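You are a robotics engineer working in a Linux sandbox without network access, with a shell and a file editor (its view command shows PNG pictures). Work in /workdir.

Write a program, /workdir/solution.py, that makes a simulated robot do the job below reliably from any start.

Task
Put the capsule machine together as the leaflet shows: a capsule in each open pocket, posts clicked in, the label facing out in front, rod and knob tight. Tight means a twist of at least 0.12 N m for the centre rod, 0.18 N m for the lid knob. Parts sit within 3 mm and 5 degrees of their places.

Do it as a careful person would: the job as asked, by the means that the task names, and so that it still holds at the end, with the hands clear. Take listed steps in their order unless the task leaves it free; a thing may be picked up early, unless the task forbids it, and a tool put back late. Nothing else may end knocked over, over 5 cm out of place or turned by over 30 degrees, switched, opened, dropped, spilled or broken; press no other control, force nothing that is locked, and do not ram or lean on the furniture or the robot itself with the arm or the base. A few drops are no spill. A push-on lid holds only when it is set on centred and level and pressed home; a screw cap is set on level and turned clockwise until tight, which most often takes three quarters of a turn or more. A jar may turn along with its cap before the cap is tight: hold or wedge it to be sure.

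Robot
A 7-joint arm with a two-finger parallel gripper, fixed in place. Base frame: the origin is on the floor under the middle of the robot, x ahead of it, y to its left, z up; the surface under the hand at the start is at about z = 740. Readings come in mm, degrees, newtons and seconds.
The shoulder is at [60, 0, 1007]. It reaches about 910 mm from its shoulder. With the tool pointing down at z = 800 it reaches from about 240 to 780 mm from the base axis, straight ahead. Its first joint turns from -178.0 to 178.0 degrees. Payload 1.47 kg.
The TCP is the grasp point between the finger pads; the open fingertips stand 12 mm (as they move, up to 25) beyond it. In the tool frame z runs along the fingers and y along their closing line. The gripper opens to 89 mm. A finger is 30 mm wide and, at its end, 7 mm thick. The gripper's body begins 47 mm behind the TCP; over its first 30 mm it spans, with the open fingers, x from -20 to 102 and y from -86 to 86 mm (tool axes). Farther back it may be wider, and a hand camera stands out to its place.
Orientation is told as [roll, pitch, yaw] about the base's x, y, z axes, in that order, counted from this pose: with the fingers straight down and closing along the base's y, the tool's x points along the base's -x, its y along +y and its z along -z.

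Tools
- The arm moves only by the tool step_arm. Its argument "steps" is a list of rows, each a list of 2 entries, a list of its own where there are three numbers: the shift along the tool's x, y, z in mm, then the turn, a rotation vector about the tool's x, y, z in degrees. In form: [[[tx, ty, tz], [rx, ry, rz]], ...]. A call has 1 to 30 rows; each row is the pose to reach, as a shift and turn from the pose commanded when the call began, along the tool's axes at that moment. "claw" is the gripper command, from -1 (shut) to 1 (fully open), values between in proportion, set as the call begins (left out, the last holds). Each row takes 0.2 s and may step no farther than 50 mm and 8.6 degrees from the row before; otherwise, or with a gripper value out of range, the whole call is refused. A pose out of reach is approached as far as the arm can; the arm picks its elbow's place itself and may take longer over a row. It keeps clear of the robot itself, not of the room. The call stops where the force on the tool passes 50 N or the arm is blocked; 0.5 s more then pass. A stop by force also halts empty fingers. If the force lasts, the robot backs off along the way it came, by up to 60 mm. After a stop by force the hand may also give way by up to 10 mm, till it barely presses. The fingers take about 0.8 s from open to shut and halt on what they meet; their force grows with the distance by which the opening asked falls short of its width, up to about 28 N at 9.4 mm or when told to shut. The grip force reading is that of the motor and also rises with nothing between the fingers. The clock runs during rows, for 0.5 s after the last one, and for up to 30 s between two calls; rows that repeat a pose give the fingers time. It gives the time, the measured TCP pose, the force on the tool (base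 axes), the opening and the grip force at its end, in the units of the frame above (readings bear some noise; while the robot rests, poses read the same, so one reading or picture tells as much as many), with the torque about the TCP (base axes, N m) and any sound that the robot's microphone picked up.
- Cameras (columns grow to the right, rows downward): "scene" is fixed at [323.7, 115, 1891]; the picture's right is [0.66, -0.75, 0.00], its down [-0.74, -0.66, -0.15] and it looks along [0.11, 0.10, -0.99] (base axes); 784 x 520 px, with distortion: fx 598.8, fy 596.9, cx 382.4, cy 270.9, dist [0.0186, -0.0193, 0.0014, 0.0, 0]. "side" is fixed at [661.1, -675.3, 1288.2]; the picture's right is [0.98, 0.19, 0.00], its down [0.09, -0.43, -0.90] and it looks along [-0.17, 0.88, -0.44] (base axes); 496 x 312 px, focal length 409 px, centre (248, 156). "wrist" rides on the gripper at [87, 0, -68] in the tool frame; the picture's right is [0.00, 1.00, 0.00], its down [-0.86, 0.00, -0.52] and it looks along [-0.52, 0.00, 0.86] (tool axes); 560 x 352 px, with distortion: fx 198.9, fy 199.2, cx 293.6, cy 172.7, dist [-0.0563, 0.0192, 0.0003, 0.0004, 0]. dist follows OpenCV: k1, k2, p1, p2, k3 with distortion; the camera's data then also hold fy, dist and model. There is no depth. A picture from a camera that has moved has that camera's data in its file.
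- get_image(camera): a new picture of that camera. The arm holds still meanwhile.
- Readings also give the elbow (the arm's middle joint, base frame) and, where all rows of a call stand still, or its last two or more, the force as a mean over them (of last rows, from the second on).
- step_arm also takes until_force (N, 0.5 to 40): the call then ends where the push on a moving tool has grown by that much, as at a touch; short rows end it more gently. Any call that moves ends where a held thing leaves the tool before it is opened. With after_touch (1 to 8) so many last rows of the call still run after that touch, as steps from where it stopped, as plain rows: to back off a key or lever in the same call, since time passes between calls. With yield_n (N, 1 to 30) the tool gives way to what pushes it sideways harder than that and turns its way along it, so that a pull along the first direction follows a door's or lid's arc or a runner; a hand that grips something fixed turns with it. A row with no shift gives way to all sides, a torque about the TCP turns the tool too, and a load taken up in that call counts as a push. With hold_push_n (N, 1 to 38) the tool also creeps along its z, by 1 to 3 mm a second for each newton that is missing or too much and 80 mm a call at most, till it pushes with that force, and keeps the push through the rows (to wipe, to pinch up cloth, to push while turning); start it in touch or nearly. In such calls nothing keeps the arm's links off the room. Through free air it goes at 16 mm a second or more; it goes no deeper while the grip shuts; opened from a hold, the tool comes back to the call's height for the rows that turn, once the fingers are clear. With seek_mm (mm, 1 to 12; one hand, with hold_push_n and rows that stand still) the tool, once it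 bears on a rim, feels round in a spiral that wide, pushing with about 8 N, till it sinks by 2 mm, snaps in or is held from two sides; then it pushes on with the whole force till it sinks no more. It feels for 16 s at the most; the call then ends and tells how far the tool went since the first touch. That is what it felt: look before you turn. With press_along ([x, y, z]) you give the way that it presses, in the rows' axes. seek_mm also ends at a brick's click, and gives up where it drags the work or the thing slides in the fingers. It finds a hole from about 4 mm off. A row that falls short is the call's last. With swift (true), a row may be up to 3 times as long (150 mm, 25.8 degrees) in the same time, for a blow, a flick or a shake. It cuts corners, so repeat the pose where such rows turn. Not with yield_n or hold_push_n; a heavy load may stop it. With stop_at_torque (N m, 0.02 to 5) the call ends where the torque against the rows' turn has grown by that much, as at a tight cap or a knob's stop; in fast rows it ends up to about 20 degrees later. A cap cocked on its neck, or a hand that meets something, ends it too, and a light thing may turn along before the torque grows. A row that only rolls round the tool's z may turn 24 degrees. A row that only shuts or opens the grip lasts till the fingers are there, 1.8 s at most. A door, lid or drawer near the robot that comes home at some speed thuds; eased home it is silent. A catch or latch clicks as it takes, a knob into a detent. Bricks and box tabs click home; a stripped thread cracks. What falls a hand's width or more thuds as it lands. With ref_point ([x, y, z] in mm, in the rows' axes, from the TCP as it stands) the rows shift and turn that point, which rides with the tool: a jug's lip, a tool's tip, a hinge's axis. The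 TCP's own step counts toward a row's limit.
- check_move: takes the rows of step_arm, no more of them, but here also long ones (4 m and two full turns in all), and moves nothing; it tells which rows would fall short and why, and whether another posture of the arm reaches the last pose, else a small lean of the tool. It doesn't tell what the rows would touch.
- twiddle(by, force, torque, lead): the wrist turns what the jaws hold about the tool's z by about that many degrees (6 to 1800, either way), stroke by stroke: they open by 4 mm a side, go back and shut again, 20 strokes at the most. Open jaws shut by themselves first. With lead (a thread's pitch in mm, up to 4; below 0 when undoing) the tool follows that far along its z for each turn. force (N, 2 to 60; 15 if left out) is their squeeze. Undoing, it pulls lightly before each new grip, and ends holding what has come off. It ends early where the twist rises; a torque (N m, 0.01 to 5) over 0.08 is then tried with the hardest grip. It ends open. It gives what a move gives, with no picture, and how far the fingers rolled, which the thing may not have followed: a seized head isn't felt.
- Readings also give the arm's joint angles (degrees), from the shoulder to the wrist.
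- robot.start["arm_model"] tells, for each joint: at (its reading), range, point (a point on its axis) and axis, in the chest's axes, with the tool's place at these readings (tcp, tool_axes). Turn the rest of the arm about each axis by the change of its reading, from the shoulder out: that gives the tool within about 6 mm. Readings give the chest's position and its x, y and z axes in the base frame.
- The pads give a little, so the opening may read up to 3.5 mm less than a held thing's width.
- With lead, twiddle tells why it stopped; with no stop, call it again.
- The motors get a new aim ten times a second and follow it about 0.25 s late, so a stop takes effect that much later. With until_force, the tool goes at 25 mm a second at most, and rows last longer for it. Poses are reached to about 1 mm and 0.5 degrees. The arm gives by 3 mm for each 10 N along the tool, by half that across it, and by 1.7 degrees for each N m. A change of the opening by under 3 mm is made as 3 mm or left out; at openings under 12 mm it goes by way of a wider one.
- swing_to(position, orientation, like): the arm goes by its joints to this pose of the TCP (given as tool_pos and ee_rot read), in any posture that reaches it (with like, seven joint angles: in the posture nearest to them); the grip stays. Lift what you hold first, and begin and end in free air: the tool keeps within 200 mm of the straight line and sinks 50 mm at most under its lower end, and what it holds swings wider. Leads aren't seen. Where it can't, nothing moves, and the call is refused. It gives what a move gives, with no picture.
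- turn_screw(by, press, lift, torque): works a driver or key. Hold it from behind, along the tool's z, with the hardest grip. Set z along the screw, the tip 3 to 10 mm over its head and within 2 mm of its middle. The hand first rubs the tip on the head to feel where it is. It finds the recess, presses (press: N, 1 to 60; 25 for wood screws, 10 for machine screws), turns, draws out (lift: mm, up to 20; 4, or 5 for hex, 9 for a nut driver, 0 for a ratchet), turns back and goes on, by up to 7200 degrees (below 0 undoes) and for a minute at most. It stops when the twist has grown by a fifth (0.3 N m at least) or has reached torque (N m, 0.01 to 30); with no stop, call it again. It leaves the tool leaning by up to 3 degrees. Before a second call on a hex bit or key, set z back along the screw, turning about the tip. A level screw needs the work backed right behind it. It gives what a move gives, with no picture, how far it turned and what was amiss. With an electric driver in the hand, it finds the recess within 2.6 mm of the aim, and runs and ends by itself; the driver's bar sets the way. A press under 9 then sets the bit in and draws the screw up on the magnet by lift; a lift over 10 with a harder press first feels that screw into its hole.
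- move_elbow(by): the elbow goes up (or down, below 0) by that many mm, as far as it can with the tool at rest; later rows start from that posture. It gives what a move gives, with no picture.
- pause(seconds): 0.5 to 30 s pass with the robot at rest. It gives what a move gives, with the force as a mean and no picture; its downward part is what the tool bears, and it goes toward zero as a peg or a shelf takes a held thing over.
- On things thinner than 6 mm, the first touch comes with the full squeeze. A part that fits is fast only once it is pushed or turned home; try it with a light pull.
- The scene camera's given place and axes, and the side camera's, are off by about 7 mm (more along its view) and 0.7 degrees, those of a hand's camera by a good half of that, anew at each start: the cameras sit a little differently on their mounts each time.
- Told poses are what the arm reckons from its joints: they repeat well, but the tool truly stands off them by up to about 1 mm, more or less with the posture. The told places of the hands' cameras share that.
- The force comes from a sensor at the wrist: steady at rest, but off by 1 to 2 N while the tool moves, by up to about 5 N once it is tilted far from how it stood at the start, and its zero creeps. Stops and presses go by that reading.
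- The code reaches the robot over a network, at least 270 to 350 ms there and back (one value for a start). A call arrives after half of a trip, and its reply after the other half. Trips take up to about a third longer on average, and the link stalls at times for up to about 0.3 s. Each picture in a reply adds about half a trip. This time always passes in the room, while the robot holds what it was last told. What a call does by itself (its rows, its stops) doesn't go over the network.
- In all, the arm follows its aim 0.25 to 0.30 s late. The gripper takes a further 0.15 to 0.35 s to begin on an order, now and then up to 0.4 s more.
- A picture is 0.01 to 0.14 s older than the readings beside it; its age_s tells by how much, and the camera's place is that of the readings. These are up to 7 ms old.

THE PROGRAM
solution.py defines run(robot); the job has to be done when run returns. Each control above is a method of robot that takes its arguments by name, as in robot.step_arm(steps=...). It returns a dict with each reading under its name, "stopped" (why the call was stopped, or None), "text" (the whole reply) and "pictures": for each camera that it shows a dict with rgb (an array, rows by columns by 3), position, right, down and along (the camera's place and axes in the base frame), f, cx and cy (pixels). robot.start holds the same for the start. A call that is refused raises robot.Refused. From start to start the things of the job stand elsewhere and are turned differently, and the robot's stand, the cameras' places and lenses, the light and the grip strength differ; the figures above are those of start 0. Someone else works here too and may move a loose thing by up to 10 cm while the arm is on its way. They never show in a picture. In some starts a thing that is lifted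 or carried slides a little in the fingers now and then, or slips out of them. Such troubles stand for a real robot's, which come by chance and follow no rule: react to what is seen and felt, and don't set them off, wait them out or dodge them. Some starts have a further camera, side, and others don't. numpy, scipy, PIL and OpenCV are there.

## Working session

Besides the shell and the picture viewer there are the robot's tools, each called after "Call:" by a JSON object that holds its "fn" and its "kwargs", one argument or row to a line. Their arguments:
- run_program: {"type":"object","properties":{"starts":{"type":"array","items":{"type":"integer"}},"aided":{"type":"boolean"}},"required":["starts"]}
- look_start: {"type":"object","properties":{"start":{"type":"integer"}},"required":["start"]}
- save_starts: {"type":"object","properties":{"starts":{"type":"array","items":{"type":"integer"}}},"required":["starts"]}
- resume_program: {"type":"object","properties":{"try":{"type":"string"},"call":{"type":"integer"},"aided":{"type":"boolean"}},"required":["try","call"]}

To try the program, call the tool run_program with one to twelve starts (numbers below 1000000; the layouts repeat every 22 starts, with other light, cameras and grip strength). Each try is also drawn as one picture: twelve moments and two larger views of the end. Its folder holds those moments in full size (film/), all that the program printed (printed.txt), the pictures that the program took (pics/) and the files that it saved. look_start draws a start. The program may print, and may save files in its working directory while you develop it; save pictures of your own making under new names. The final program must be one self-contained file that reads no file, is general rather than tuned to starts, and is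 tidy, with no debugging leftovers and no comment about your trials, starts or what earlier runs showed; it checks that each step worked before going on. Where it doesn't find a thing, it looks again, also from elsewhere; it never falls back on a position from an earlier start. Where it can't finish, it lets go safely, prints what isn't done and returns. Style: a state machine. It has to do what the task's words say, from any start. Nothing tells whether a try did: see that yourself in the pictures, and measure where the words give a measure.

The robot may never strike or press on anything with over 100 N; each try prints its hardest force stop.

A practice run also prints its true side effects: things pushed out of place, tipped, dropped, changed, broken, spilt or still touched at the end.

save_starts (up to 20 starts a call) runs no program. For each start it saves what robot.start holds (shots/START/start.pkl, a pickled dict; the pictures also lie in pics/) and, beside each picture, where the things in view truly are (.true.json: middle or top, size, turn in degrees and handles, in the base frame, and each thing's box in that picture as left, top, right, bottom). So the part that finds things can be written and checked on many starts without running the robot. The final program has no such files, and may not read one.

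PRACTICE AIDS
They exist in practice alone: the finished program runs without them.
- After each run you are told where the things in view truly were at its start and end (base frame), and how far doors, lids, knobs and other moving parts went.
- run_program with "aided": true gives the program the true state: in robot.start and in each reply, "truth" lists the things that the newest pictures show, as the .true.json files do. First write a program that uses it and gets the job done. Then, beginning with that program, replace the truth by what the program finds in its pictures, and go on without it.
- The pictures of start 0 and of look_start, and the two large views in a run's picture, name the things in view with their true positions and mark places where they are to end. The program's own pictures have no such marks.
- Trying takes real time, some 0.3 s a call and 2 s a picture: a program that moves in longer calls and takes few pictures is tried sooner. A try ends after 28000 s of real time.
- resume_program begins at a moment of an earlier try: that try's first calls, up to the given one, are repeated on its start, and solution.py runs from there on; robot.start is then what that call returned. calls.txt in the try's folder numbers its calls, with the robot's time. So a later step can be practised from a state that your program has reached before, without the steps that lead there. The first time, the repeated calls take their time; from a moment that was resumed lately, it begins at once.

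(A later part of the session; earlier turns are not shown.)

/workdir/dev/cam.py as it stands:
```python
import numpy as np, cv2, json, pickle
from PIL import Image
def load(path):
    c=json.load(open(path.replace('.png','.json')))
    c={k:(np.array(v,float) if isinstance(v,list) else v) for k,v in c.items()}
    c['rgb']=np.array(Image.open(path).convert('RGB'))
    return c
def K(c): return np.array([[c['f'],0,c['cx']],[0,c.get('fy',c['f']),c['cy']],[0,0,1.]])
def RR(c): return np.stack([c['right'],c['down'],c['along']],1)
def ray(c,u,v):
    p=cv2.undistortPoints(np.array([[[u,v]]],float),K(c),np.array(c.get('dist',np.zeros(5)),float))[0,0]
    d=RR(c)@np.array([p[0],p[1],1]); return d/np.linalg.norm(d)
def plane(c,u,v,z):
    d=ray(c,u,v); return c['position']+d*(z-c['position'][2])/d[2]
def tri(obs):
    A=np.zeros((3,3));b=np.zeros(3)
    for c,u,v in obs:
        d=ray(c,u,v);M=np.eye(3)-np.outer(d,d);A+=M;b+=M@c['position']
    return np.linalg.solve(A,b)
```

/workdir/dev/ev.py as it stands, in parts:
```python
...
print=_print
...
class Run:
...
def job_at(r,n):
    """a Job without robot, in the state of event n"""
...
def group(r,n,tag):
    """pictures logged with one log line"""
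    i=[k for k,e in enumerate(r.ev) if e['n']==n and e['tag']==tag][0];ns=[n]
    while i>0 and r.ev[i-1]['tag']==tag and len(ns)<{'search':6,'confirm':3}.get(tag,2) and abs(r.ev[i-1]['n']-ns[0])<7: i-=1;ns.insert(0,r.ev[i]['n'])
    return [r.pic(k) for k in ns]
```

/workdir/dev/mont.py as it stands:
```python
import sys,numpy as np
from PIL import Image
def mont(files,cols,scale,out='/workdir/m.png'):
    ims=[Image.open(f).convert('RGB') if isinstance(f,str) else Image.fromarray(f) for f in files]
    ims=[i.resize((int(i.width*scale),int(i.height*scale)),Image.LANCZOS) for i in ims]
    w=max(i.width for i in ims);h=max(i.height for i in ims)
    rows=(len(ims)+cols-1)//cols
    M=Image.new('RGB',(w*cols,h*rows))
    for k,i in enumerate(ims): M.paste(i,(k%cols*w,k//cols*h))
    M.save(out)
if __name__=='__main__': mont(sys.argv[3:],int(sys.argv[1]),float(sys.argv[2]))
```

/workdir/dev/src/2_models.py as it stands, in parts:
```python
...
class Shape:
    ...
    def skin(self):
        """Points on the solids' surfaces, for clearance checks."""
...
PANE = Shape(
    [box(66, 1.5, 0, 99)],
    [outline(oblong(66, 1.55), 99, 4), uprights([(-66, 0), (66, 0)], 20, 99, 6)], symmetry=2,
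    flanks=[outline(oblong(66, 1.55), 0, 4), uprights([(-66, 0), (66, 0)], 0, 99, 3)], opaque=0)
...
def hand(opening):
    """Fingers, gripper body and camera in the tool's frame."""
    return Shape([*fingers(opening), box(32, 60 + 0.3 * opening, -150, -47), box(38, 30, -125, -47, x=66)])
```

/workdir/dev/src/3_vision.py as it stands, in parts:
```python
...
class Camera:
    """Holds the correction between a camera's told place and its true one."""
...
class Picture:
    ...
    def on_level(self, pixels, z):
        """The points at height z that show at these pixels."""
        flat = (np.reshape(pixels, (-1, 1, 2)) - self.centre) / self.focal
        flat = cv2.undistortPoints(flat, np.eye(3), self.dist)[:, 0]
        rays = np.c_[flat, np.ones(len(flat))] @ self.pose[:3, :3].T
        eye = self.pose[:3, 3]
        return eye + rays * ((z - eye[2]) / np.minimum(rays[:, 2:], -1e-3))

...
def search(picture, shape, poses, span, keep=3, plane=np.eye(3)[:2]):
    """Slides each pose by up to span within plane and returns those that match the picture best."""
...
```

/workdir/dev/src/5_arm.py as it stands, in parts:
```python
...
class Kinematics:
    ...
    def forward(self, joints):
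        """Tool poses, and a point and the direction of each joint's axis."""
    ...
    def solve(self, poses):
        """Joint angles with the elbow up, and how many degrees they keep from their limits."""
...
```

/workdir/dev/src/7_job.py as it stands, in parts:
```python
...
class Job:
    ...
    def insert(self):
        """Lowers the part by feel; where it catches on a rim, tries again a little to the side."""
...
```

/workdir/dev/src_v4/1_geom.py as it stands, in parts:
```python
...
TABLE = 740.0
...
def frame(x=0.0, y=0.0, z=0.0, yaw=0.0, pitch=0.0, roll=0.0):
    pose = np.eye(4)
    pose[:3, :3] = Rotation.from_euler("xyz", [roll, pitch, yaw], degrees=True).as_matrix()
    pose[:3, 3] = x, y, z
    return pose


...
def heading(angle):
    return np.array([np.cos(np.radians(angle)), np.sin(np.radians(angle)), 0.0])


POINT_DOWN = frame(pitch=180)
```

View /workdir/m.png

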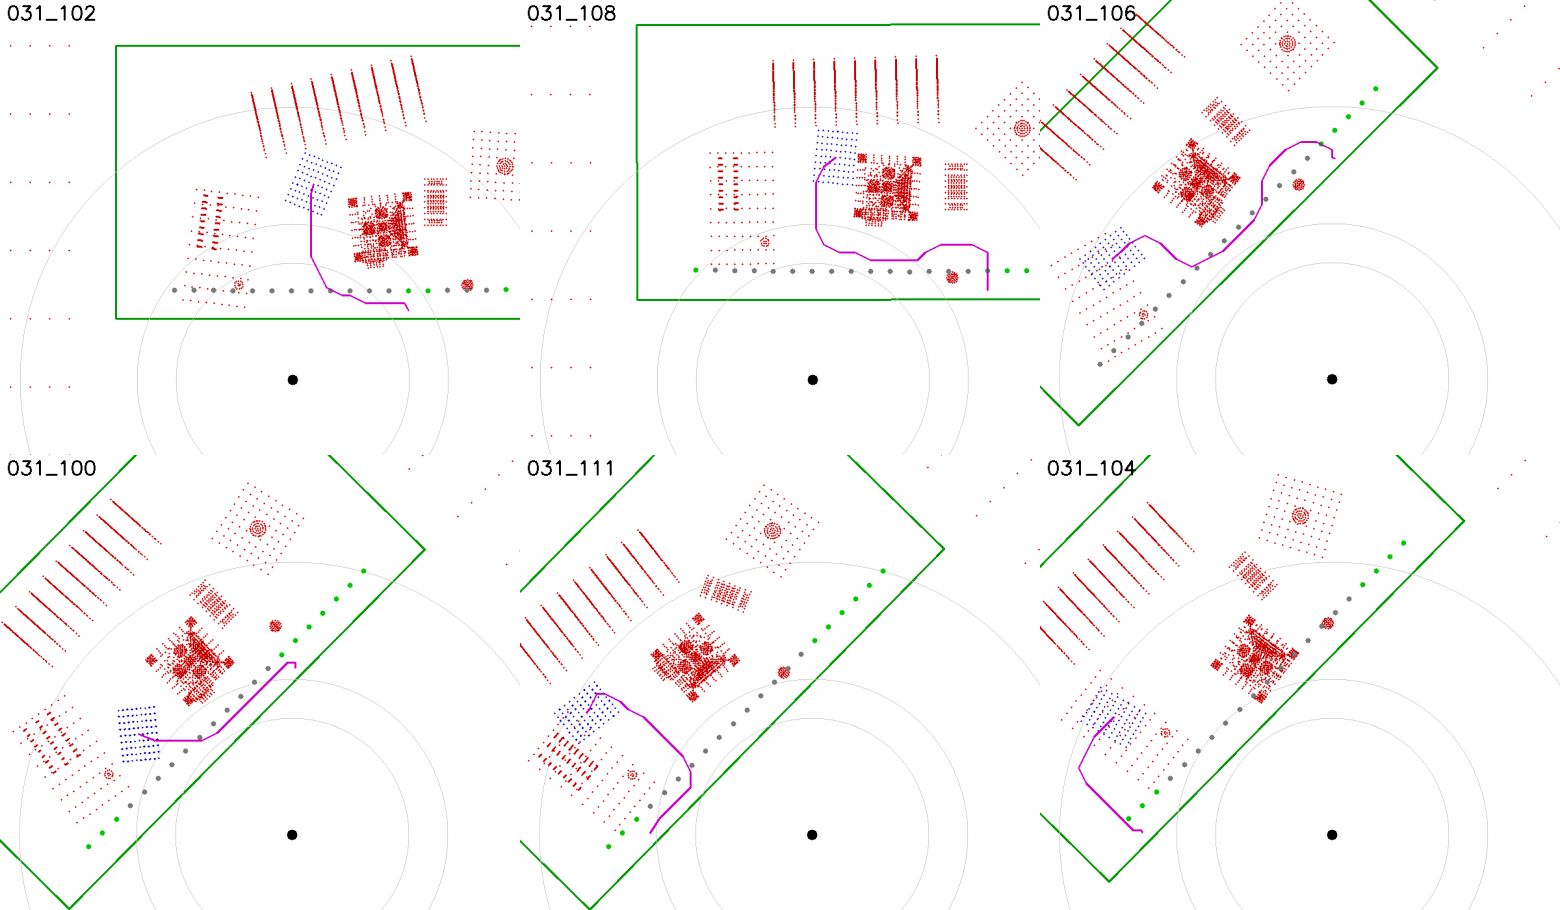

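```bash
cd /workdir; cat > /tmp/a.py <<'E'
import sys;sys.path.insert(0,'/workdir/dev')
from ev import *
r=Run('031_start102')
e=[e for e in r.ev if e['tag']=='confirm' and 'pane' in e['part']][0]
j=job_at(r,e['n']);K=j.arm.kinematics;print(K.limits.T,K.shoulder)
for rr in range(160,400,20):
    q,m=K.solve([frame(*(K.shoulder+rr*heading(-20))[:2],TABLE+16,0)@POINT_DOWN]);print(rr,q[0],m)
print(PANE.height,PANE.skin.min(0),PANE.skin.max(0))
for o in (0,34,88.8): print(hand(o).skin.min(0),hand(o).skin.max(0))
E
python3 /tmp/a.py; grep -h "robot's body" runs/0[23]*/trace.txt | sed 's/.*-> //' | cut -c1-260 | awk 'NR%3==0' | head -30; grep -n "def hand" -A22 dev/src/2_models.py
```

```text
[[-175. -116. -175.   -3. -175.  -95. -175.]
 [ 175.  118.  175.  181.  175.  178.  175.]] [  60.     -0.02 1006.9 ]
160 [-19.93 -40.82   0.   191.41  -0.01  29.41 160.05] [-23.41]
180 [-19.94 -30.56   0.   187.04  -0.01  23.53 160.05] [-19.04]
200 [-19.94 -23.42   0.   182.98  -0.01  20.45 160.04] [-14.98]
220 [-19.94 -17.86   0.   179.03  -0.01  18.83 160.04] [-11.03]
240 [-19.94 -13.28   0.   175.16  -0.    18.12 160.03] [-7.16]
260 [-19.95  -9.3    0.   171.31  -0.    18.   160.03] [-3.31]
280 [-19.95  -5.73   0.   167.45  -0.    18.28 160.03] [0.55]
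300 [-19.95  -2.44   0.   163.59  -0.    18.86 160.03] [4.41]
320 [-19.95   0.63   0.   159.76  -0.    19.63 160.02] [8.24]
340 [-19.95   3.64   0.   155.79  -0.    20.57 160.02] [12.21]
360 [-19.95   6.46   0.   151.81  -0.    21.73 160.02] [12.98]
380 [-19.96   9.22   0.   147.77  -0.    23.01 160.02] [12.98]
99.0 [-66.   -1.5   0. ] [66.   1.5 99. ]
[ -32.  -60. -150.] [104.   60.   24.4]
[ -32.   -70.2 -150. ] [104.    70.2   24.49]
[ -32.    -86.64 -150.  ] [104.    86.64  12.07]
t 907.2 [241.1, 194.7, 849.1] [33.9, -87.8, -37.2] F [-0.4, 0.2, -0.7] M [0.0, -0.08, -0.04] w 31.9 q [103.1, 16.2, 3.5, 162.6, -70.2, 89.5, 0.5] out of reach, approached as far as the arm can: row 5 (row 5: the arm would meet the robot's body; short by 4.0 mm
t 1126.2 [102.3, 308.4, 839.7] [44.2, 9.3, -60.2] F [1.4, 0.8, 1.1] M [-0.16, 0.26, 0.04] w 33.5 q [94.2, -24.2, 5.3, 171.6, -81.0, 36.2, 53.7] out of reach, approached as far as the arm can: row 26 (row 26: the arm would meet the robot's body; short by 7.0 mm
t 1171.8 [101.0, 309.1, 841.4] [43.9, 9.8, -61.2] F [1.4, 1.0, 1.3] M [-0.17, 0.27, 0.03] w 40.9 q [91.5, -24.7, 8.2, 171.4, -78.6, 35.3, 53.1] out of reach, approached as far as the arm can: row 1 (row 1: the arm would meet the robot's body; short by 15.0 mm 
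t 1264.4 [101.5, 308.3, 839.9] [44.3, 9.6, -60.2] F [1.9, 1.1, 1.1] M [-0.19, 0.31, 0.04] w 34.1 q [94.5, -24.4, 5.2, 171.6, -81.2, 36.4, 54.3] out of reach, approached as far as the arm can: row 26 (row 26: the arm would meet the robot's body; short by 7.0 mm
t 1313.4 [101.2, 308.4, 841.2] [44.1, 9.5, -60.7] F [1.5, 1.0, 1.2] M [-0.18, 0.27, 0.03] w 40.9 q [91.1, -24.9, 8.7, 171.6, -78.9, 35.2, 53.0] out of reach, approached as far as the arm can: row 1 (row 1: the arm would meet the robot's body; short by 11.0 mm 
t 1404.1 [102.6, 308.9, 840.2] [44.1, 9.3, -60.4] F [1.1, 0.6, 1.4] M [-0.14, 0.23, 0.03] w 34.4 q [93.7, -24.3, 5.7, 171.4, -80.4, 36.1, 53.2] out of reach, approached as far as the arm can: row 26 (row 26: the arm would meet the robot's body; short by 7.0 mm
t 1451.2 [100.6, 308.4, 840.9] [43.9, 9.6, -60.7] F [1.2, 0.7, 1.6] M [-0.17, 0.27, 0.03] w 40.9 q [91.8, -24.7, 8.0, 171.6, -79.1, 35.3, 53.1] out of reach, approached as far as the arm can: row 1 (row 1: the arm would meet the robot's body; short by 11.0 mm 
t 1127.5 [19.0, 370.7, 828.4] [45.0, 2.7, -49.1] F [1.2, 1.0, 1.3] M [-0.19, 0.24, 0.01] w 33.5 q [106.0, -5.1, 7.3, 155.8, -78.5, 42.0, 51.1] out of reach, approached as far as the arm can: row 26 (row 26: the arm would meet the robot's body; short by 7.0 mm 
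t 1844.5 [-113.4, 709.4, 875.1] [6.2, 45.1, -140.7] F [-2.0, -0.9, -0.3] M [0.13, -0.25, -0.01] w 88.8 q [106.1, 61.6, 23.7, 50.3, -68.0, 80.3, 100.2] stops so far: 2 | stopped in row 14: the arm was blocked (arm near the robot's body); the commanded pose is n
t 2087.0 [78.9, 232.6, 937.8] [4.5, 49.4, 168.8] F [-0.4, -0.9, 0.0] M [0.05, -0.11, 0.09] w 88.8 q [165.9, -25.4, -43.1, 145.8, -39.9, 101.3, 155.5] out of reach, approached as far as the arm can: row 21 (row 21: the arm would meet the robot's body; short by 
t 1380.4 [18.4, 370.1, 828.1] [45.1, 2.5, -49.0] F [0.3, -0.4, -0.9] M [0.13, -0.05, 0.04] w 34.4 q [94.4, -5.3, 18.9, 155.9, -77.9, 41.2, 50.8] out of reach, approached as far as the arm can: row 26 (row 26: the arm would meet the robot's body; short by 7.0 m
t 1433.5 [21.0, 370.1, 826.4] [-44.8, -3.5, 131.8] F [1.1, -0.1, -0.4] M [0.01, 0.07, 0.08] w 40.8 q [100.8, -5.6, 11.4, 156.7, -80.9, 40.0, -127.6] out of reach, approached as far as the arm can: row 1 (row 1: the arm would meet the robot's body; short by 11.
t 1495.8 [21.3, 370.9, 826.9] [-44.6, -3.5, 131.7] F [0.8, -0.1, -0.5] M [0.02, 0.03, 0.05] w 40.8 q [92.5, -5.8, 19.3, 156.6, -80.1, 39.0, -128.3] out of reach, approached as far as the arm can: row 1 (row 1: the arm would meet the robot's body; short by 15.0
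239:def hand(opening):
240-    """Fingers, gripper body and camera in the tool's frame."""
241-    return Shape([*fingers(opening), box(32, 60 + 0.3 * opening, -150, -47), box(38, 30, -125, -47, x=66)])
```

```bash
cd /workdir; grep -l "robot's body" runs/0*/trace.txt; ls runs/031_start111/ | grep -v '^o[0-9]\|^cp'; ls runs/031_start111/film
```

```text
runs/016_start9/trace.txt
runs/020_start36/trace.txt
runs/028_start45/trace.txt
runs/029_start45/trace.txt
runs/031_start100/trace.txt
runs/031_start110/trace.txt
runs/031_start111/trace.txt
calls.txt
ev.pkl
film
film.png
log.txt
pics
printed.txt
solution.py
trace.txt
00_0s.png
01_91s.png
02_154s.png
03_307s.png
04_595s.png
05_815s.png
06_1117s.png
07_1377s.png
08_1901s.png
09_2612s.png
10_2909s.png
11_3392s.png
```

View /workdir/runs/031_start111/film.png

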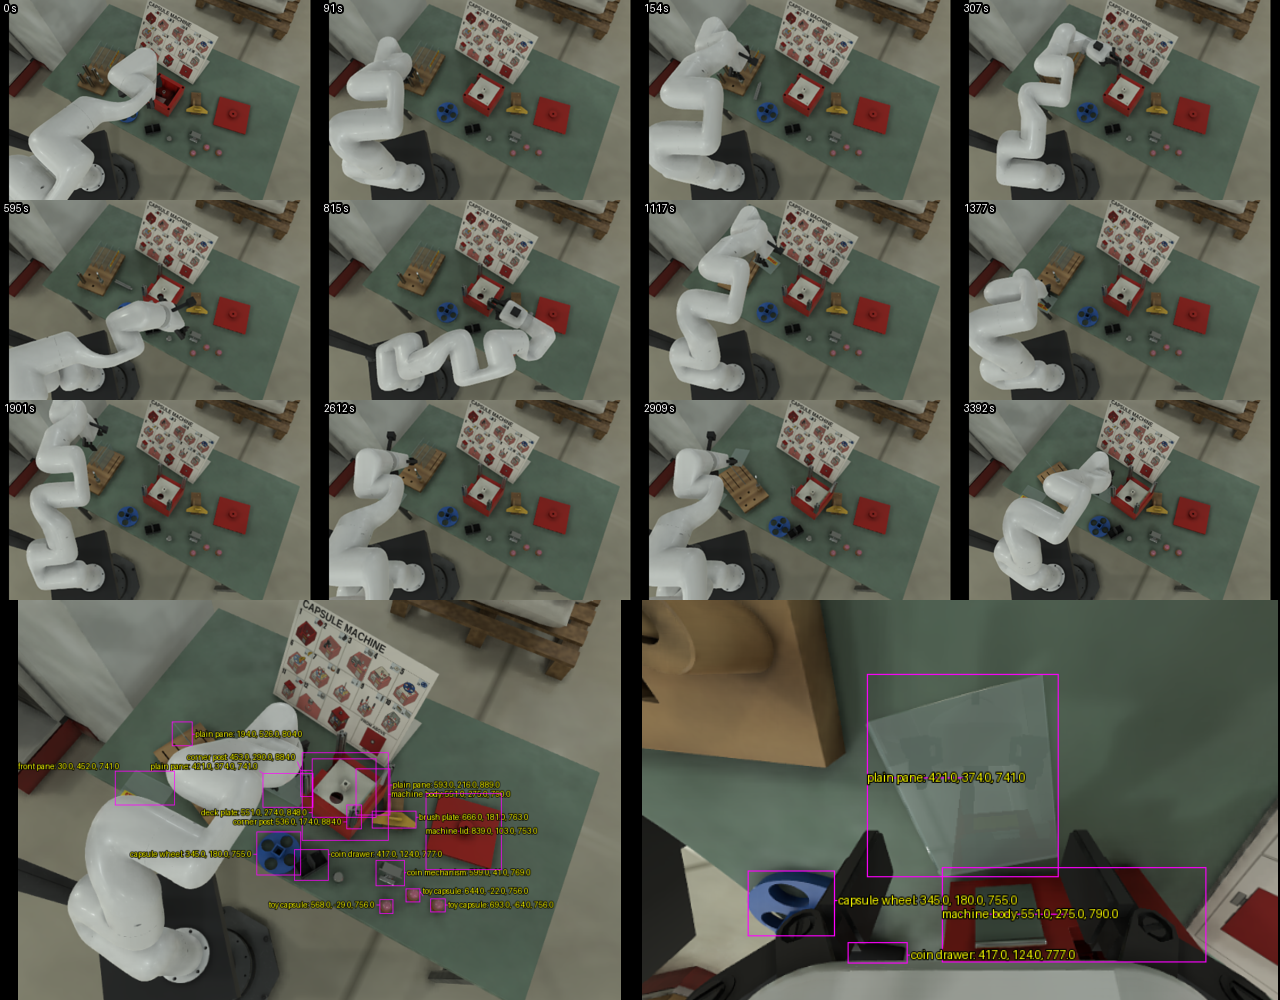

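```bash
cd /workdir; cat > /tmp/a.py <<'E'
import sys;sys.path.insert(0,'/workdir/dev')
from ev import *
ims=[]
for f in ['runs/031_start111/film/05_815s.png','shots/0/pics/000_side.png','shots/36/pics/000_side.png','shots/36/pics/000_scene.png']:
    im=cv2.imread(f);print(im.shape);ims.append(cv2.resize(im,(784,520)))
cv2.imwrite('m.png',np.clip(np.vstack([np.hstack(ims[:2]),np.hstack(ims[2:])])*1.5,0,255))
print(open('runs/031_start111/pics/000_scene.json').read())
E
python3 /tmp/a.py
```

```text
(400, 640, 3)
(312, 496, 3)
(312, 496, 3)
(520, 784, 3)
{"position": [342.0, -141.9, 1830.7], "right": [0.9589, -0.2839, 0.0], "down": [-0.2651, -0.8953, -0.3579], "along": [0.1016, 0.3432, -0.9338], "f": 550.5, "cx": 382.4, "cy": 270.9, "fy": 548.7, "dist": [0.0186, -0.0193, 0.0014, 0.0, 0], "model": "radial", "age_s": 0.032}[ WARN:0@0.425] global loadsave.cpp:1063 imwrite_ Unsupported depth image for selected encoder is fallbacked to CV_8U.
```

View /workdir/m.png

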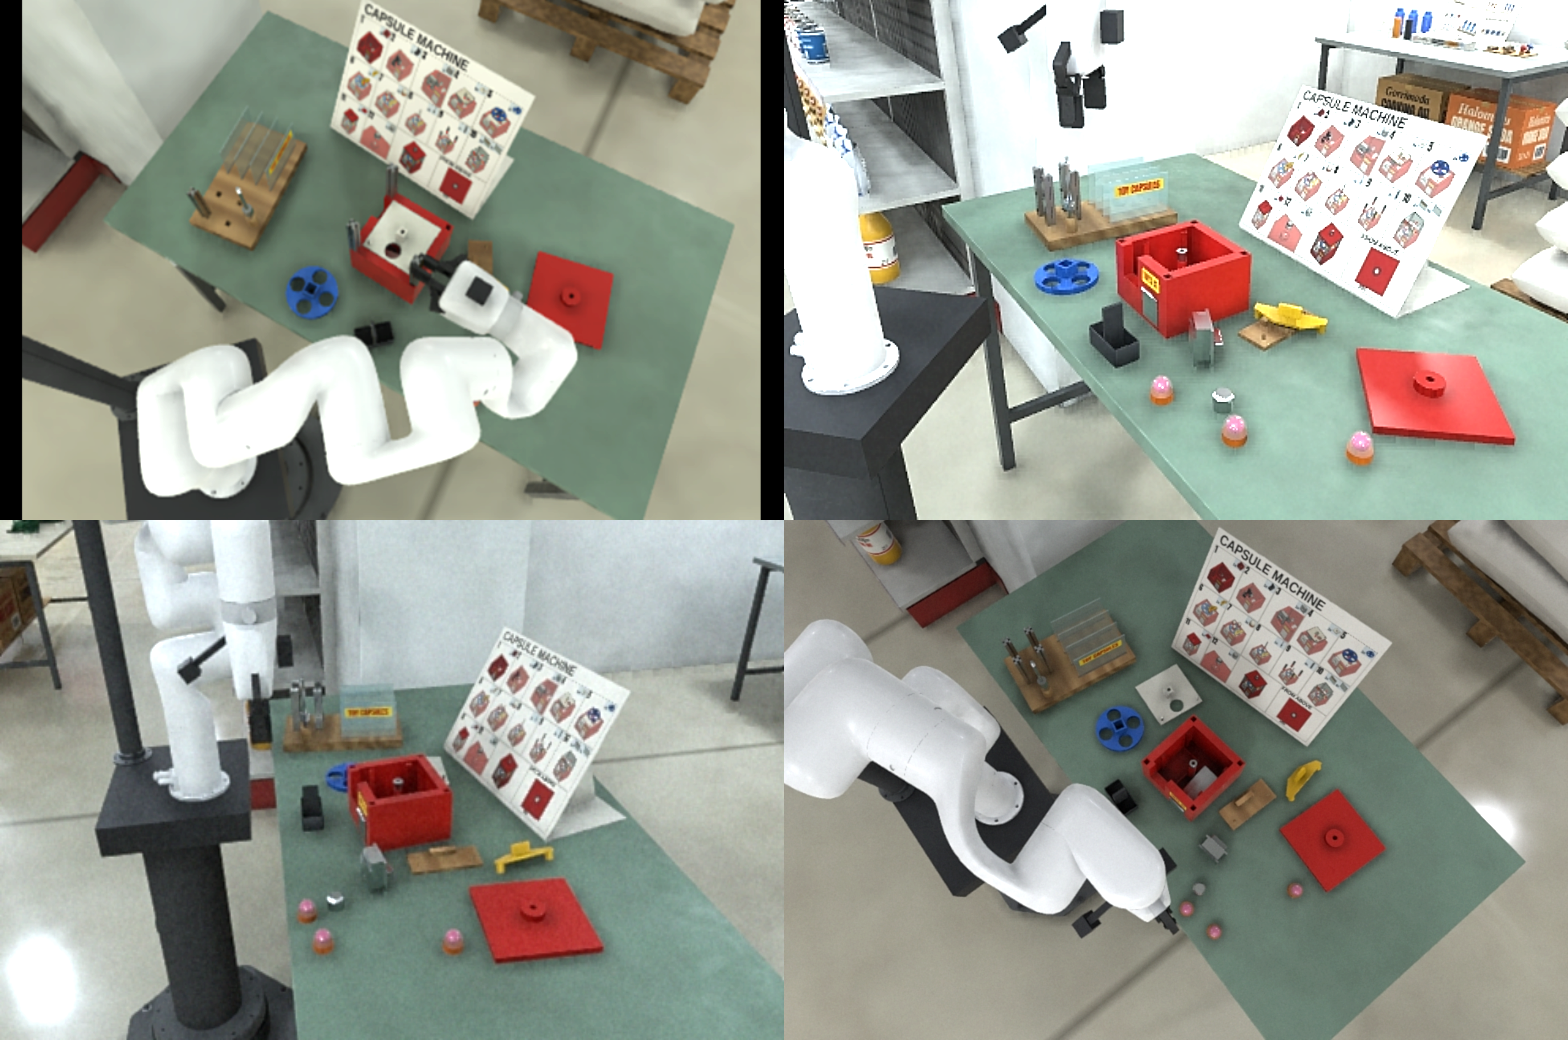

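```bash
cd /workdir; cat > /tmp/a.py <<'E'
import sys;sys.path.insert(0,'/workdir/dev')
from ev import *
p=Picture(load('shots/36/pics/000_side.png'),Camera())
print(p.on_level(np.array([[131,238],[248,222],[250,292],[98,305]])*[496/784,312/520],740))
p=Picture(load('shots/0/pics/000_side.png'),Camera())
print(p.on_level(np.array([[990-784,298],[862-784,440]])*[496/784,312/520],740))
p=Picture(load('runs/031_start111/pics/000_scene.png'),Camera())
print(p.on_level((np.array([[122,408],[260,340]])-[22,0])*[784/740,1],740))
r=Run('031_start102');e=[e for e in r.ev if e['tag']=='confirm' and 'pane' in e['part']][0]
j=job_at(r,e['n']);K=j.arm.kinematics
import re,subprocess
for f in sorted(glob.glob('runs/0*/trace.txt')):
  last=None
  for l in open(f):
    if "robot's body" in l:
        q=np.array(eval(re.search(r' q (\[.*?\])',l).group(1)))
        if last is not None and abs(q-last).max()<5: continue
        last=q;T,P,A=K.forward(q[None]);print(f[5:18],l.split()[0],q,'tcp',T[0,:3,3].round(),'elbow',P[0,3].round(),'wrist',P[0,5].round(),P[0,6].round())
E
python3 /tmp/a.py
```

```text
[[-103.05  169.88  740.  ]
 [ 168.09  200.83  740.  ]
 [ 168.42 -121.63  740.  ]
 [-128.91 -111.22  740.  ]]
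[[ 162.08  213.7   740.  ]
 [ 156.9  -133.99  740.  ]]
[[-130.25  137.19  740.  ]
 [ 166.44  188.63  740.  ]]Traceback (most recent call last):
  File "/tmp/a.py", line 16, in <module>
    q=np.array(eval(re.search(r' q (\[.*?\])',l).group(1)))
                    ^^^^^^^^^^^^^^^^^^^^^^^^^^^^^^^^^^
AttributeError: 'NoneType' object has no attribute 'group'
```

```bash
cd /workdir; sed -i "s/if \"robot's body\" in l:/if \"robot's body\" in l and ' q [' in l:/" /tmp/a.py; python3 /tmp/a.py | tail -n +9
```

```text
020_start36/t 266 [ 81.9 -44.7 -49.2 168.6 -22.8  89.4  28.5] tcp [121.  41. 845.] elbow [  74. -186. 1239.] wrist [ 223.   88. 1078.] [195. 104. 959.]
020_start36/t 330 [102.   18.5   3.8 159.1 -67.5  91.8  -1.7] tcp [240. 198. 852.] elbow [  27.  139. 1268.] wrist [ -4. 226. 929.] [ 92. 216. 853.]
028_start45/t 404 [ 89.4 -25.6  10.5 171.9 -77.   34.   51.5] tcp [100. 307. 841.] elbow [  50.  -80. 1293.] wrist [  30.  173. 1051.] [ 18. 241. 949.]
028_start45/t 422 [ 94.2 -24.2   5.3 171.6 -81.   36.2  53.7] tcp [102. 308. 839.] elbow [  60.  -73. 1296.] wrist [  31.  175. 1049.] [ 20. 241. 945.]
028_start45/t 518 [ 88.7 -25.6  11.2 171.9 -76.7  33.9  50.8] tcp [100. 307. 841.] elbow [  48.  -80. 1293.] wrist [  30.  173. 1050.] [ 19. 241. 948.]
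028_start45/t 536 [ 93.7 -24.3   5.7 171.4 -80.4  36.1  53.2] tcp [102. 309. 840.] elbow [  60.  -73. 1295.] wrist [  31.  176. 1050.] [ 20. 243. 946.]
029_start45/t 402 [ 95.7  -5.9  17.4 156.1 -76.4  40.7  49.9] tcp [ 19. 368. 829.] elbow [  42.   18. 1303.] wrist [ -42.  239. 1044.] [-58. 297. 936.]
029_start45/t 421 [106.   -5.1   7.3 155.8 -78.5  42.   51.1] tcp [ 19. 371. 829.] elbow [  47.   23. 1303.] wrist [ -43.  240. 1042.] [-58. 298. 934.]
031_start100/ 709 [105.5  61.2  24.1  50.9 -67.6  79.8  99.6] tcp [-112.  710.  875.] elbow [ -35.  264. 1106.] wrist [-211.  565. 1066.] [-202.  656.  982.]
031_start100/ 785 [107.3  42.9  14.2  72.8 -66.   67.1 104.6] tcp [-111.  696.  944.] elbow [ -23.  222. 1187.] wrist [-193.  520. 1115.] [-197.  618. 1039.]
031_start100/ 843 [174.6 -36.1 -49.9 148.4 -43.1 107.3 151.8] tcp [ 85. 217. 934.] elbow [ 208.   26. 1264.] wrist [ -48.  239. 1154.] [ -21.  250. 1034.]
031_start100/ 856 [165.9 -25.4 -43.1 145.8 -39.9 101.3 155.5] tcp [ 79. 233. 937.] elbow [ 157.   13. 1288.] wrist [ -64.  249. 1152.] [ -30.  266. 1035.]
031_start110/ 607 [ 94.2  -5.6  18.8 155.9 -77.1  40.5  50.2] tcp [ 18. 370. 829.] elbow [  42.   20. 1303.] wrist [ -42.  240. 1043.] [-58. 298. 936.]
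031_start111/ 674 [ 100.8   -5.6   11.4  156.7  -80.9   40.  -127.7] tcp [ 20. 370. 827.] elbow [  46.   20. 1304.] wrist [ -37.  238. 1041.] [-54. 295. 933.]
031_start111/ 696 [  92.5   -5.8   19.3  156.6  -80.1   39.  -128.4] tcp [ 21. 371. 827.] elbow [  42.   19. 1303.] wrist [ -36.  239. 1041.] [-53. 296. 933.]
```

```bash
cd /workdir; cat dev/src/1_geom.py | sed -n 1,99p; sed -n 1,135p dev/src/2_models.py; grep -n "SURROUNDINGS" dev/src/*.py; sed -n 200,241p dev/src/2_models.py
```

```text
"""Assembles the capsule machine as its leaflet shows.

Parts are found by fitting outline models to pictures of the hand camera, which is first
calibrated on the machine body. A state machine then takes each part through
find, grasp, carry, insert and check. Units are mm, degrees and newtons; poses are 4 x 4 matrices.
"""
import copy
import itertools
import warnings
from functools import cached_property, lru_cache

import cv2
import numpy as np
from scipy.sparse.csgraph import dijkstra
from scipy.spatial.distance import cdist
from scipy.spatial.transform import Rotation

TABLE = 740.0
UP = np.array([0.0, 0.0, 1.0])


# ---------------------------------------------------------------- poses

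def frame(x=0.0, y=0.0, z=0.0, yaw=0.0, pitch=0.0, roll=0.0):
    pose = np.eye(4)
    pose[:3, :3] = Rotation.from_euler("xyz", [roll, pitch, yaw], degrees=True).as_matrix()
    pose[:3, 3] = x, y, z
    return pose


def twist(values):
    """The pose for a shift and a rotation vector."""
    pose = np.eye(4)
    pose[:3, :3] = cv2.Rodrigues(np.radians(np.asarray(values[3:6], float)))[0]
    pose[:3, 3] = values[:3]
    return pose


def inverse(pose):
    return np.linalg.inv(pose)


def carry(pose, points):
    return np.asarray(points, float) @ pose[:3, :3].T + pose[:3, 3]


def shifted(pose, shift):
    pose = pose.copy()
    pose[:len(shift), 3] += shift
    return pose


def turn_of(pose):
    return Rotation.from_matrix(pose[:3, :3]).as_rotvec(degrees=True)


def angles_of(pose):
    with warnings.catch_warnings():
        warnings.simplefilter("ignore")    # with the hand level, roll and yaw are not unique
        return Rotation.from_matrix(pose[:3, :3]).as_euler("xyz", degrees=True).tolist()


def yaw_of(pose):
    return np.degrees(np.arctan2(pose[1, 0], pose[0, 0]))


def tilt_of(pose):
    return np.degrees(np.arccos(np.clip(pose[2, 2], -1, 1)))


def gap(a, b):
    """Distance and angle between two poses."""
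    return np.linalg.norm(a[:3, 3] - b[:3, 3]), np.linalg.norm(turn_of(inverse(a) @ b))


def between(a, b, step, turn):
    """Poses on the straight way from a to b, no farther apart than step and turn."""
    distance, angle = gap(a, b)
    count = max(1, int(np.ceil(max(distance / step, angle / turn))))
    change = inverse(a) @ b
    values = np.r_[change[:3, 3], turn_of(change)]
    return [a @ twist(values * (i + 1) / count) for i in range(count)]


def unit(vectors):
    return vectors / (np.linalg.norm(vectors, axis=-1, keepdims=True) + 1e-12)


def bearing(vectors):
    return np.degrees(np.arctan2(vectors[..., 1], vectors[..., 0]))


def heading(angle):
    return np.array([np.cos(np.radians(angle)), np.sin(np.radians(angle)), 0.0])


POINT_DOWN = frame(pitch=180)


# ---------------------------------------------------------------- shapes
# An edge sample is a point, a direction, a radius and a side. Where the radius is not zero, the
# sample stands for the outline of a round thing, which lies that far beside the point. Where the
# side is not zero, it counts only from where its upright face is hidden (1) or shows (-1).

def line(a, b, radius=0.0, pitch=2.5):
    a, b = np.array(a, float), np.array(b, float)
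    count = max(2, int(np.linalg.norm(b - a) / pitch))
    points = a + np.linspace(0, 1, count + 2)[1:-1, None] * (b - a)
    return np.c_[points, np.tile([*unit(b - a), radius, 0], (count, 1))]


def outline(corners, z, pitch=2.5):
    sides = zip(corners, [*corners[1:], corners[0]])
    return np.vstack([line([*a, z], [*b, z], pitch=pitch) for a, b in sides])


def uprights(corners, z0, z1, pitch=2.5):
    return np.vstack([line([*c, z0], [*c, z1], pitch=pitch) for c in corners])


def oblong(half_x, half_y, x=0.0, y=0.0):
    return [(x - half_x, y - half_y), (x + half_x, y - half_y),
            (x + half_x, y + half_y), (x - half_x, y + half_y)]


def ring(radius, z, x=0.0, y=0.0):
    """A circle; a radius below zero makes it the edge of a hole."""
    a = np.linspace(0, 2 * np.pi, max(12, int(2.5 * abs(radius))), endpoint=False)
    return np.c_[x + radius * np.cos(a), y + radius * np.sin(a), z + 0 * a,
                 -np.sin(a), np.cos(a), np.zeros((len(a), 3))]


def shaft(radius, z0, z1, x=0.0, y=0.0):
    return np.vstack([line((x, y, z0), (x, y, z1), side * radius) for side in (-1, 1)])


def ball(radius, z):
    return ring(0, z) + [0, 0, 0, 0, 0, 0, radius, 0]


def plate(edges, thickness):
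    """The upper and lower edges of a plate, each only where it is the plate's silhouette."""
    return np.vstack([edges + [0, 0, 0, 0, 0, 0, 0, 1], edges + [0, 0, -thickness, 0, 0, 0, 0, -1]])


def box(half_x, half_y, z0, z1, x=0.0, y=0.0):
    return [x, y, (z0 + z1) / 2, half_x, half_y, (z1 - z0) / 2, 0]


def drum(radius, z0, z1, x=0.0, y=0.0):
    return [x, y, (z0 + z1) / 2, radius, radius, (z1 - z0) / 2, 1]


class Shape:
    """What a thing looks like (edges, points of given colours) and the room that it takes."""

    def __init__(self, solids, edges=(), paints=None, symmetry=1, flanks=(), opaque=None):
        self.solids = np.array(solids, float)
        self.opaque = self.solids[:opaque]    # the others are clear
        self.edges = np.vstack([np.zeros((0, 8)), *edges])
        self.all_edges = np.vstack([self.edges, *flanks])    # with those that matter once it has tipped over
        self.paints = {colour: np.vstack(points)[:, :3] for colour, points in (paints or {}).items()}
        self.symmetry = symmetry    # look-alike turns about z; 0 for a round thing
        low = (self.solids[:, :3] - self.solids[:, 3:6]).min(0)
        high = (self.solids[:, :3] + self.solids[:, 3:6]).max(0)
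        self.middle, self.radius = (low + high) / 2, np.linalg.norm(high - low) / 2
        self.height = high[2]

    def distance(self, points):
        """Signed distance from points in the shape's own frame to its solids."""
        nearest = np.full(points.shape[:-1], np.inf)
        for x, y, z, half_x, half_y, half_z, is_round in self.solids:
            dx, dy = abs(points[..., 0] - x), abs(points[..., 1] - y)
            dz = abs(points[..., 2] - z) - half_z
            dx, dy = (np.hypot(dx, dy) - half_x, -half_y) if is_round else (dx - half_x, dy - half_y)
            outside = np.sqrt(sum(np.maximum(d, 0) ** 2 for d in (dx, dy, dz)))
            within = np.minimum(np.maximum(np.maximum(dx, dy), dz), 0)
            nearest = np.minimum(nearest, outside + within)
        return nearest

    def hides(self, points, eye):
        """Which points the solids hide from an eye, all in the shape's own frame."""
        hidden, rays = np.zeros(len(points), bool), unit(eye - points) + 1e-9
        for solid in self.opaque:
            start, half = points - solid[:3], solid[3:6] - 0.25
            enter, leave = np.sort([(-half - start) / rays, (half - start) / rays], axis=0)
            if solid[6]:
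                speed = (rays[:, :2] ** 2).sum(1)
                closest = -(start * rays)[:, :2].sum(1) / speed
                chord = np.sqrt(np.maximum(closest ** 2 + (half[0] ** 2 - (start[:, :2] ** 2).sum(1)) / speed, 0))
                enter[:, :2], leave[:, :2] = (closest - chord)[:, None], (closest + chord)[:, None]
            hidden |= np.maximum(enter.max(1), 1.5) < leave.min(1)
        return hidden

    def drawn_as(self, *edges):
        other = copy.copy(self)
        other.edges = other.all_edges = np.vstack(edges)
        return other

    @cached_property
    def skin(self):
        """Points on the solids' surfaces, for clearance checks."""
        clouds = []
        for solid in self.solids:
            axes = [np.linspace(-1, 1, min(9, int(half / 4) + 2)) for half in solid[3:6]]
            cube = np.array(list(itertools.product(*axes)))
            cube = cube[abs(cube).max(1) == 1]
            if solid[6]:
                cube[:, :2] = unit(cube[:, :2]) * abs(cube[:, :2]).max(1, keepdims=True)
            clouds.append(solid[:3] + cube * solid[3:6])
        return np.vstack(clouds)


def merged(pieces):
    """One shape, as seen from above, out of several that are given with their offsets."""
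    whole = Shape(np.vstack([shape.opaque + np.r_[offset, np.zeros(4)] for shape, offset in pieces]),
                  [shape.edges + np.r_[offset, np.zeros(5)] for shape, offset in pieces])
    for shape, offset in pieces:
        for colour, points in shape.paints.items():
            shown = (points + offset)[~whole.hides(points + offset, 2000 * UP)]
            if len(shown) > len(whole.paints.get(colour, ())):
                whole.paints[colour] = shown
    return whole


SOCKETS = oblong(71, 71)
POCKETS = [(36, 0), (0, 36), (-36, 0), (0, -36)]
RIM = [(-54, -80), (-54, -61), (-61, -61), (-61, 61), (61, 61), (61, -61), (-6, -61),
       (-6, -80), (80, -80), (80, 80), (-80, 80), (-80, -80)]
MECHANISM_TOP = [(-30, -12.4), (30, -12.4), (30, -8.3), (23.5, -8.3), (23.5, 12.4),
                 (-23.5, 12.4), (-23.5, -8.3), (-30, -8.3)]
BRUSH_PLATE = [(19, -57), (19, 57), (4.4, 57), (-18.8, 20), (-18.8, -20), (4.4, -57)]
ROD_SLOT = frame(-87.4, -58, 8)
POST_SLOTS = [frame(x, y, 10) for x, y in oblong(27.5, 27.5, -85.2, 22.5)]
dev/src/2_models.py:218:SURROUNDINGS = Shape([box(200, 700, 0, 700, x=320)], opaque=0)    # past an end of the table, anything may stand
dev/src/7_job.py:341:            scene.everything.append(Part("surroundings", SURROUNDINGS))
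    flanks=[outline(oblong(66, 1.55), 0, 4), uprights([(-66, 0), (66, 0)], 0, 99, 3)], opaque=0)
LID = Shape(
    [box(84.5, 84.5, 0, 12), drum(20, 0, 26)],
    [plate(outline(oblong(84.4, 84.4), 11.8, 5), 11.8), ring(20, 26), ring(5.2, 26)],
    {"red": [outline(oblong(78, 78), 12, 20), outline(oblong(45, 45), 12, 20)]}, symmetry=4)
KNOB = Shape(
    [drum(14, 0, 18.5), drum(10.6, 0, 22.3)],
    [ring(10.6, 22.3), ring(14, 18.5)], {"pale": [ring(4, 22.3), ring(8, 22.3)]}, symmetry=0,
    flanks=[ring(14, 0), ring(4, 0), shaft(14, 0, 18.5)])
RACK = Shape(
    [box(142.5, 80, 0, 22), drum(10.5, 0, 50, -87.4, -58)],
    [outline(oblong(142.5, 80), 22, 5)], {"wood": [outline(oblong(135, 73), 22, 20)]}, symmetry=2,
    flanks=[*SLOT_EDGES, outline(oblong(142.5, 80), 0, 5), ring(10, 50, -87.4, -58), shaft(10, 22, 50, -87.4, -58)])
LEAFLET = Shape(
    [box(210, 90 - 4.6 * k, 0, 16 * k, y=90 + 4.6 * k) for k in range(1, 17)],
    [line((-210, 0, 5), (210, 0, 5), pitch=8),
     *[line((x, 0, 5), (x, 110, 196), pitch=6) for x in (-210, 210)]],
    {"pale": [line((-200, 3, 11), (200, 3, 11), pitch=20)]})
SURROUNDINGS = Shape([box(200, 700, 0, 700, x=320)], opaque=0)    # past an end of the table, anything may stand
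SLOTTED_RACK = RACK.drawn_as(RACK.edges, *SLOT_EDGES)
SQUAT = (CAPSULE, KNOB)    # these look much the same from all sides, and right themselves from a lean
ROD_TIP = ROD.drawn_as(shaft(3.8, 149, 160), ring(3.5, 160))


def tip_length(opening):
    """How far the fingertips stand beyond the TCP: they swing forward as they shut."""
    return np.interp(opening, [0, 8, 22, 33, 44, 67, 89], [24.4, 24.8, 25, 24.6, 23.4, 19.3, 12])


def fingers(opening):
    tip, pad = tip_length(opening), opening / 2
    layers = [(pad, pad + 7, tip - 17, tip), (pad, pad + 11.5, tip - 33, tip - 17),
              (pad, pad + 18, tip - 45, tip - 33), (pad * 0.8, pad * 0.8 + 36, -36, tip - 45),
              (pad * 0.6, pad * 0.6 + 54, -47, -36)]
    return [box(15, (outer - inner) / 2, z0, z1, y=side * (outer + inner) / 2)
            for inner, outer, z0, z1 in layers for side in (-1, 1)]


@lru_cache(maxsize=64)
def hand(opening):
    """Fingers, gripper body and camera in the tool's frame."""
    return Shape([*fingers(opening), box(32, 60 + 0.3 * opening, -150, -47), box(38, 30, -125, -47, x=66)])
```

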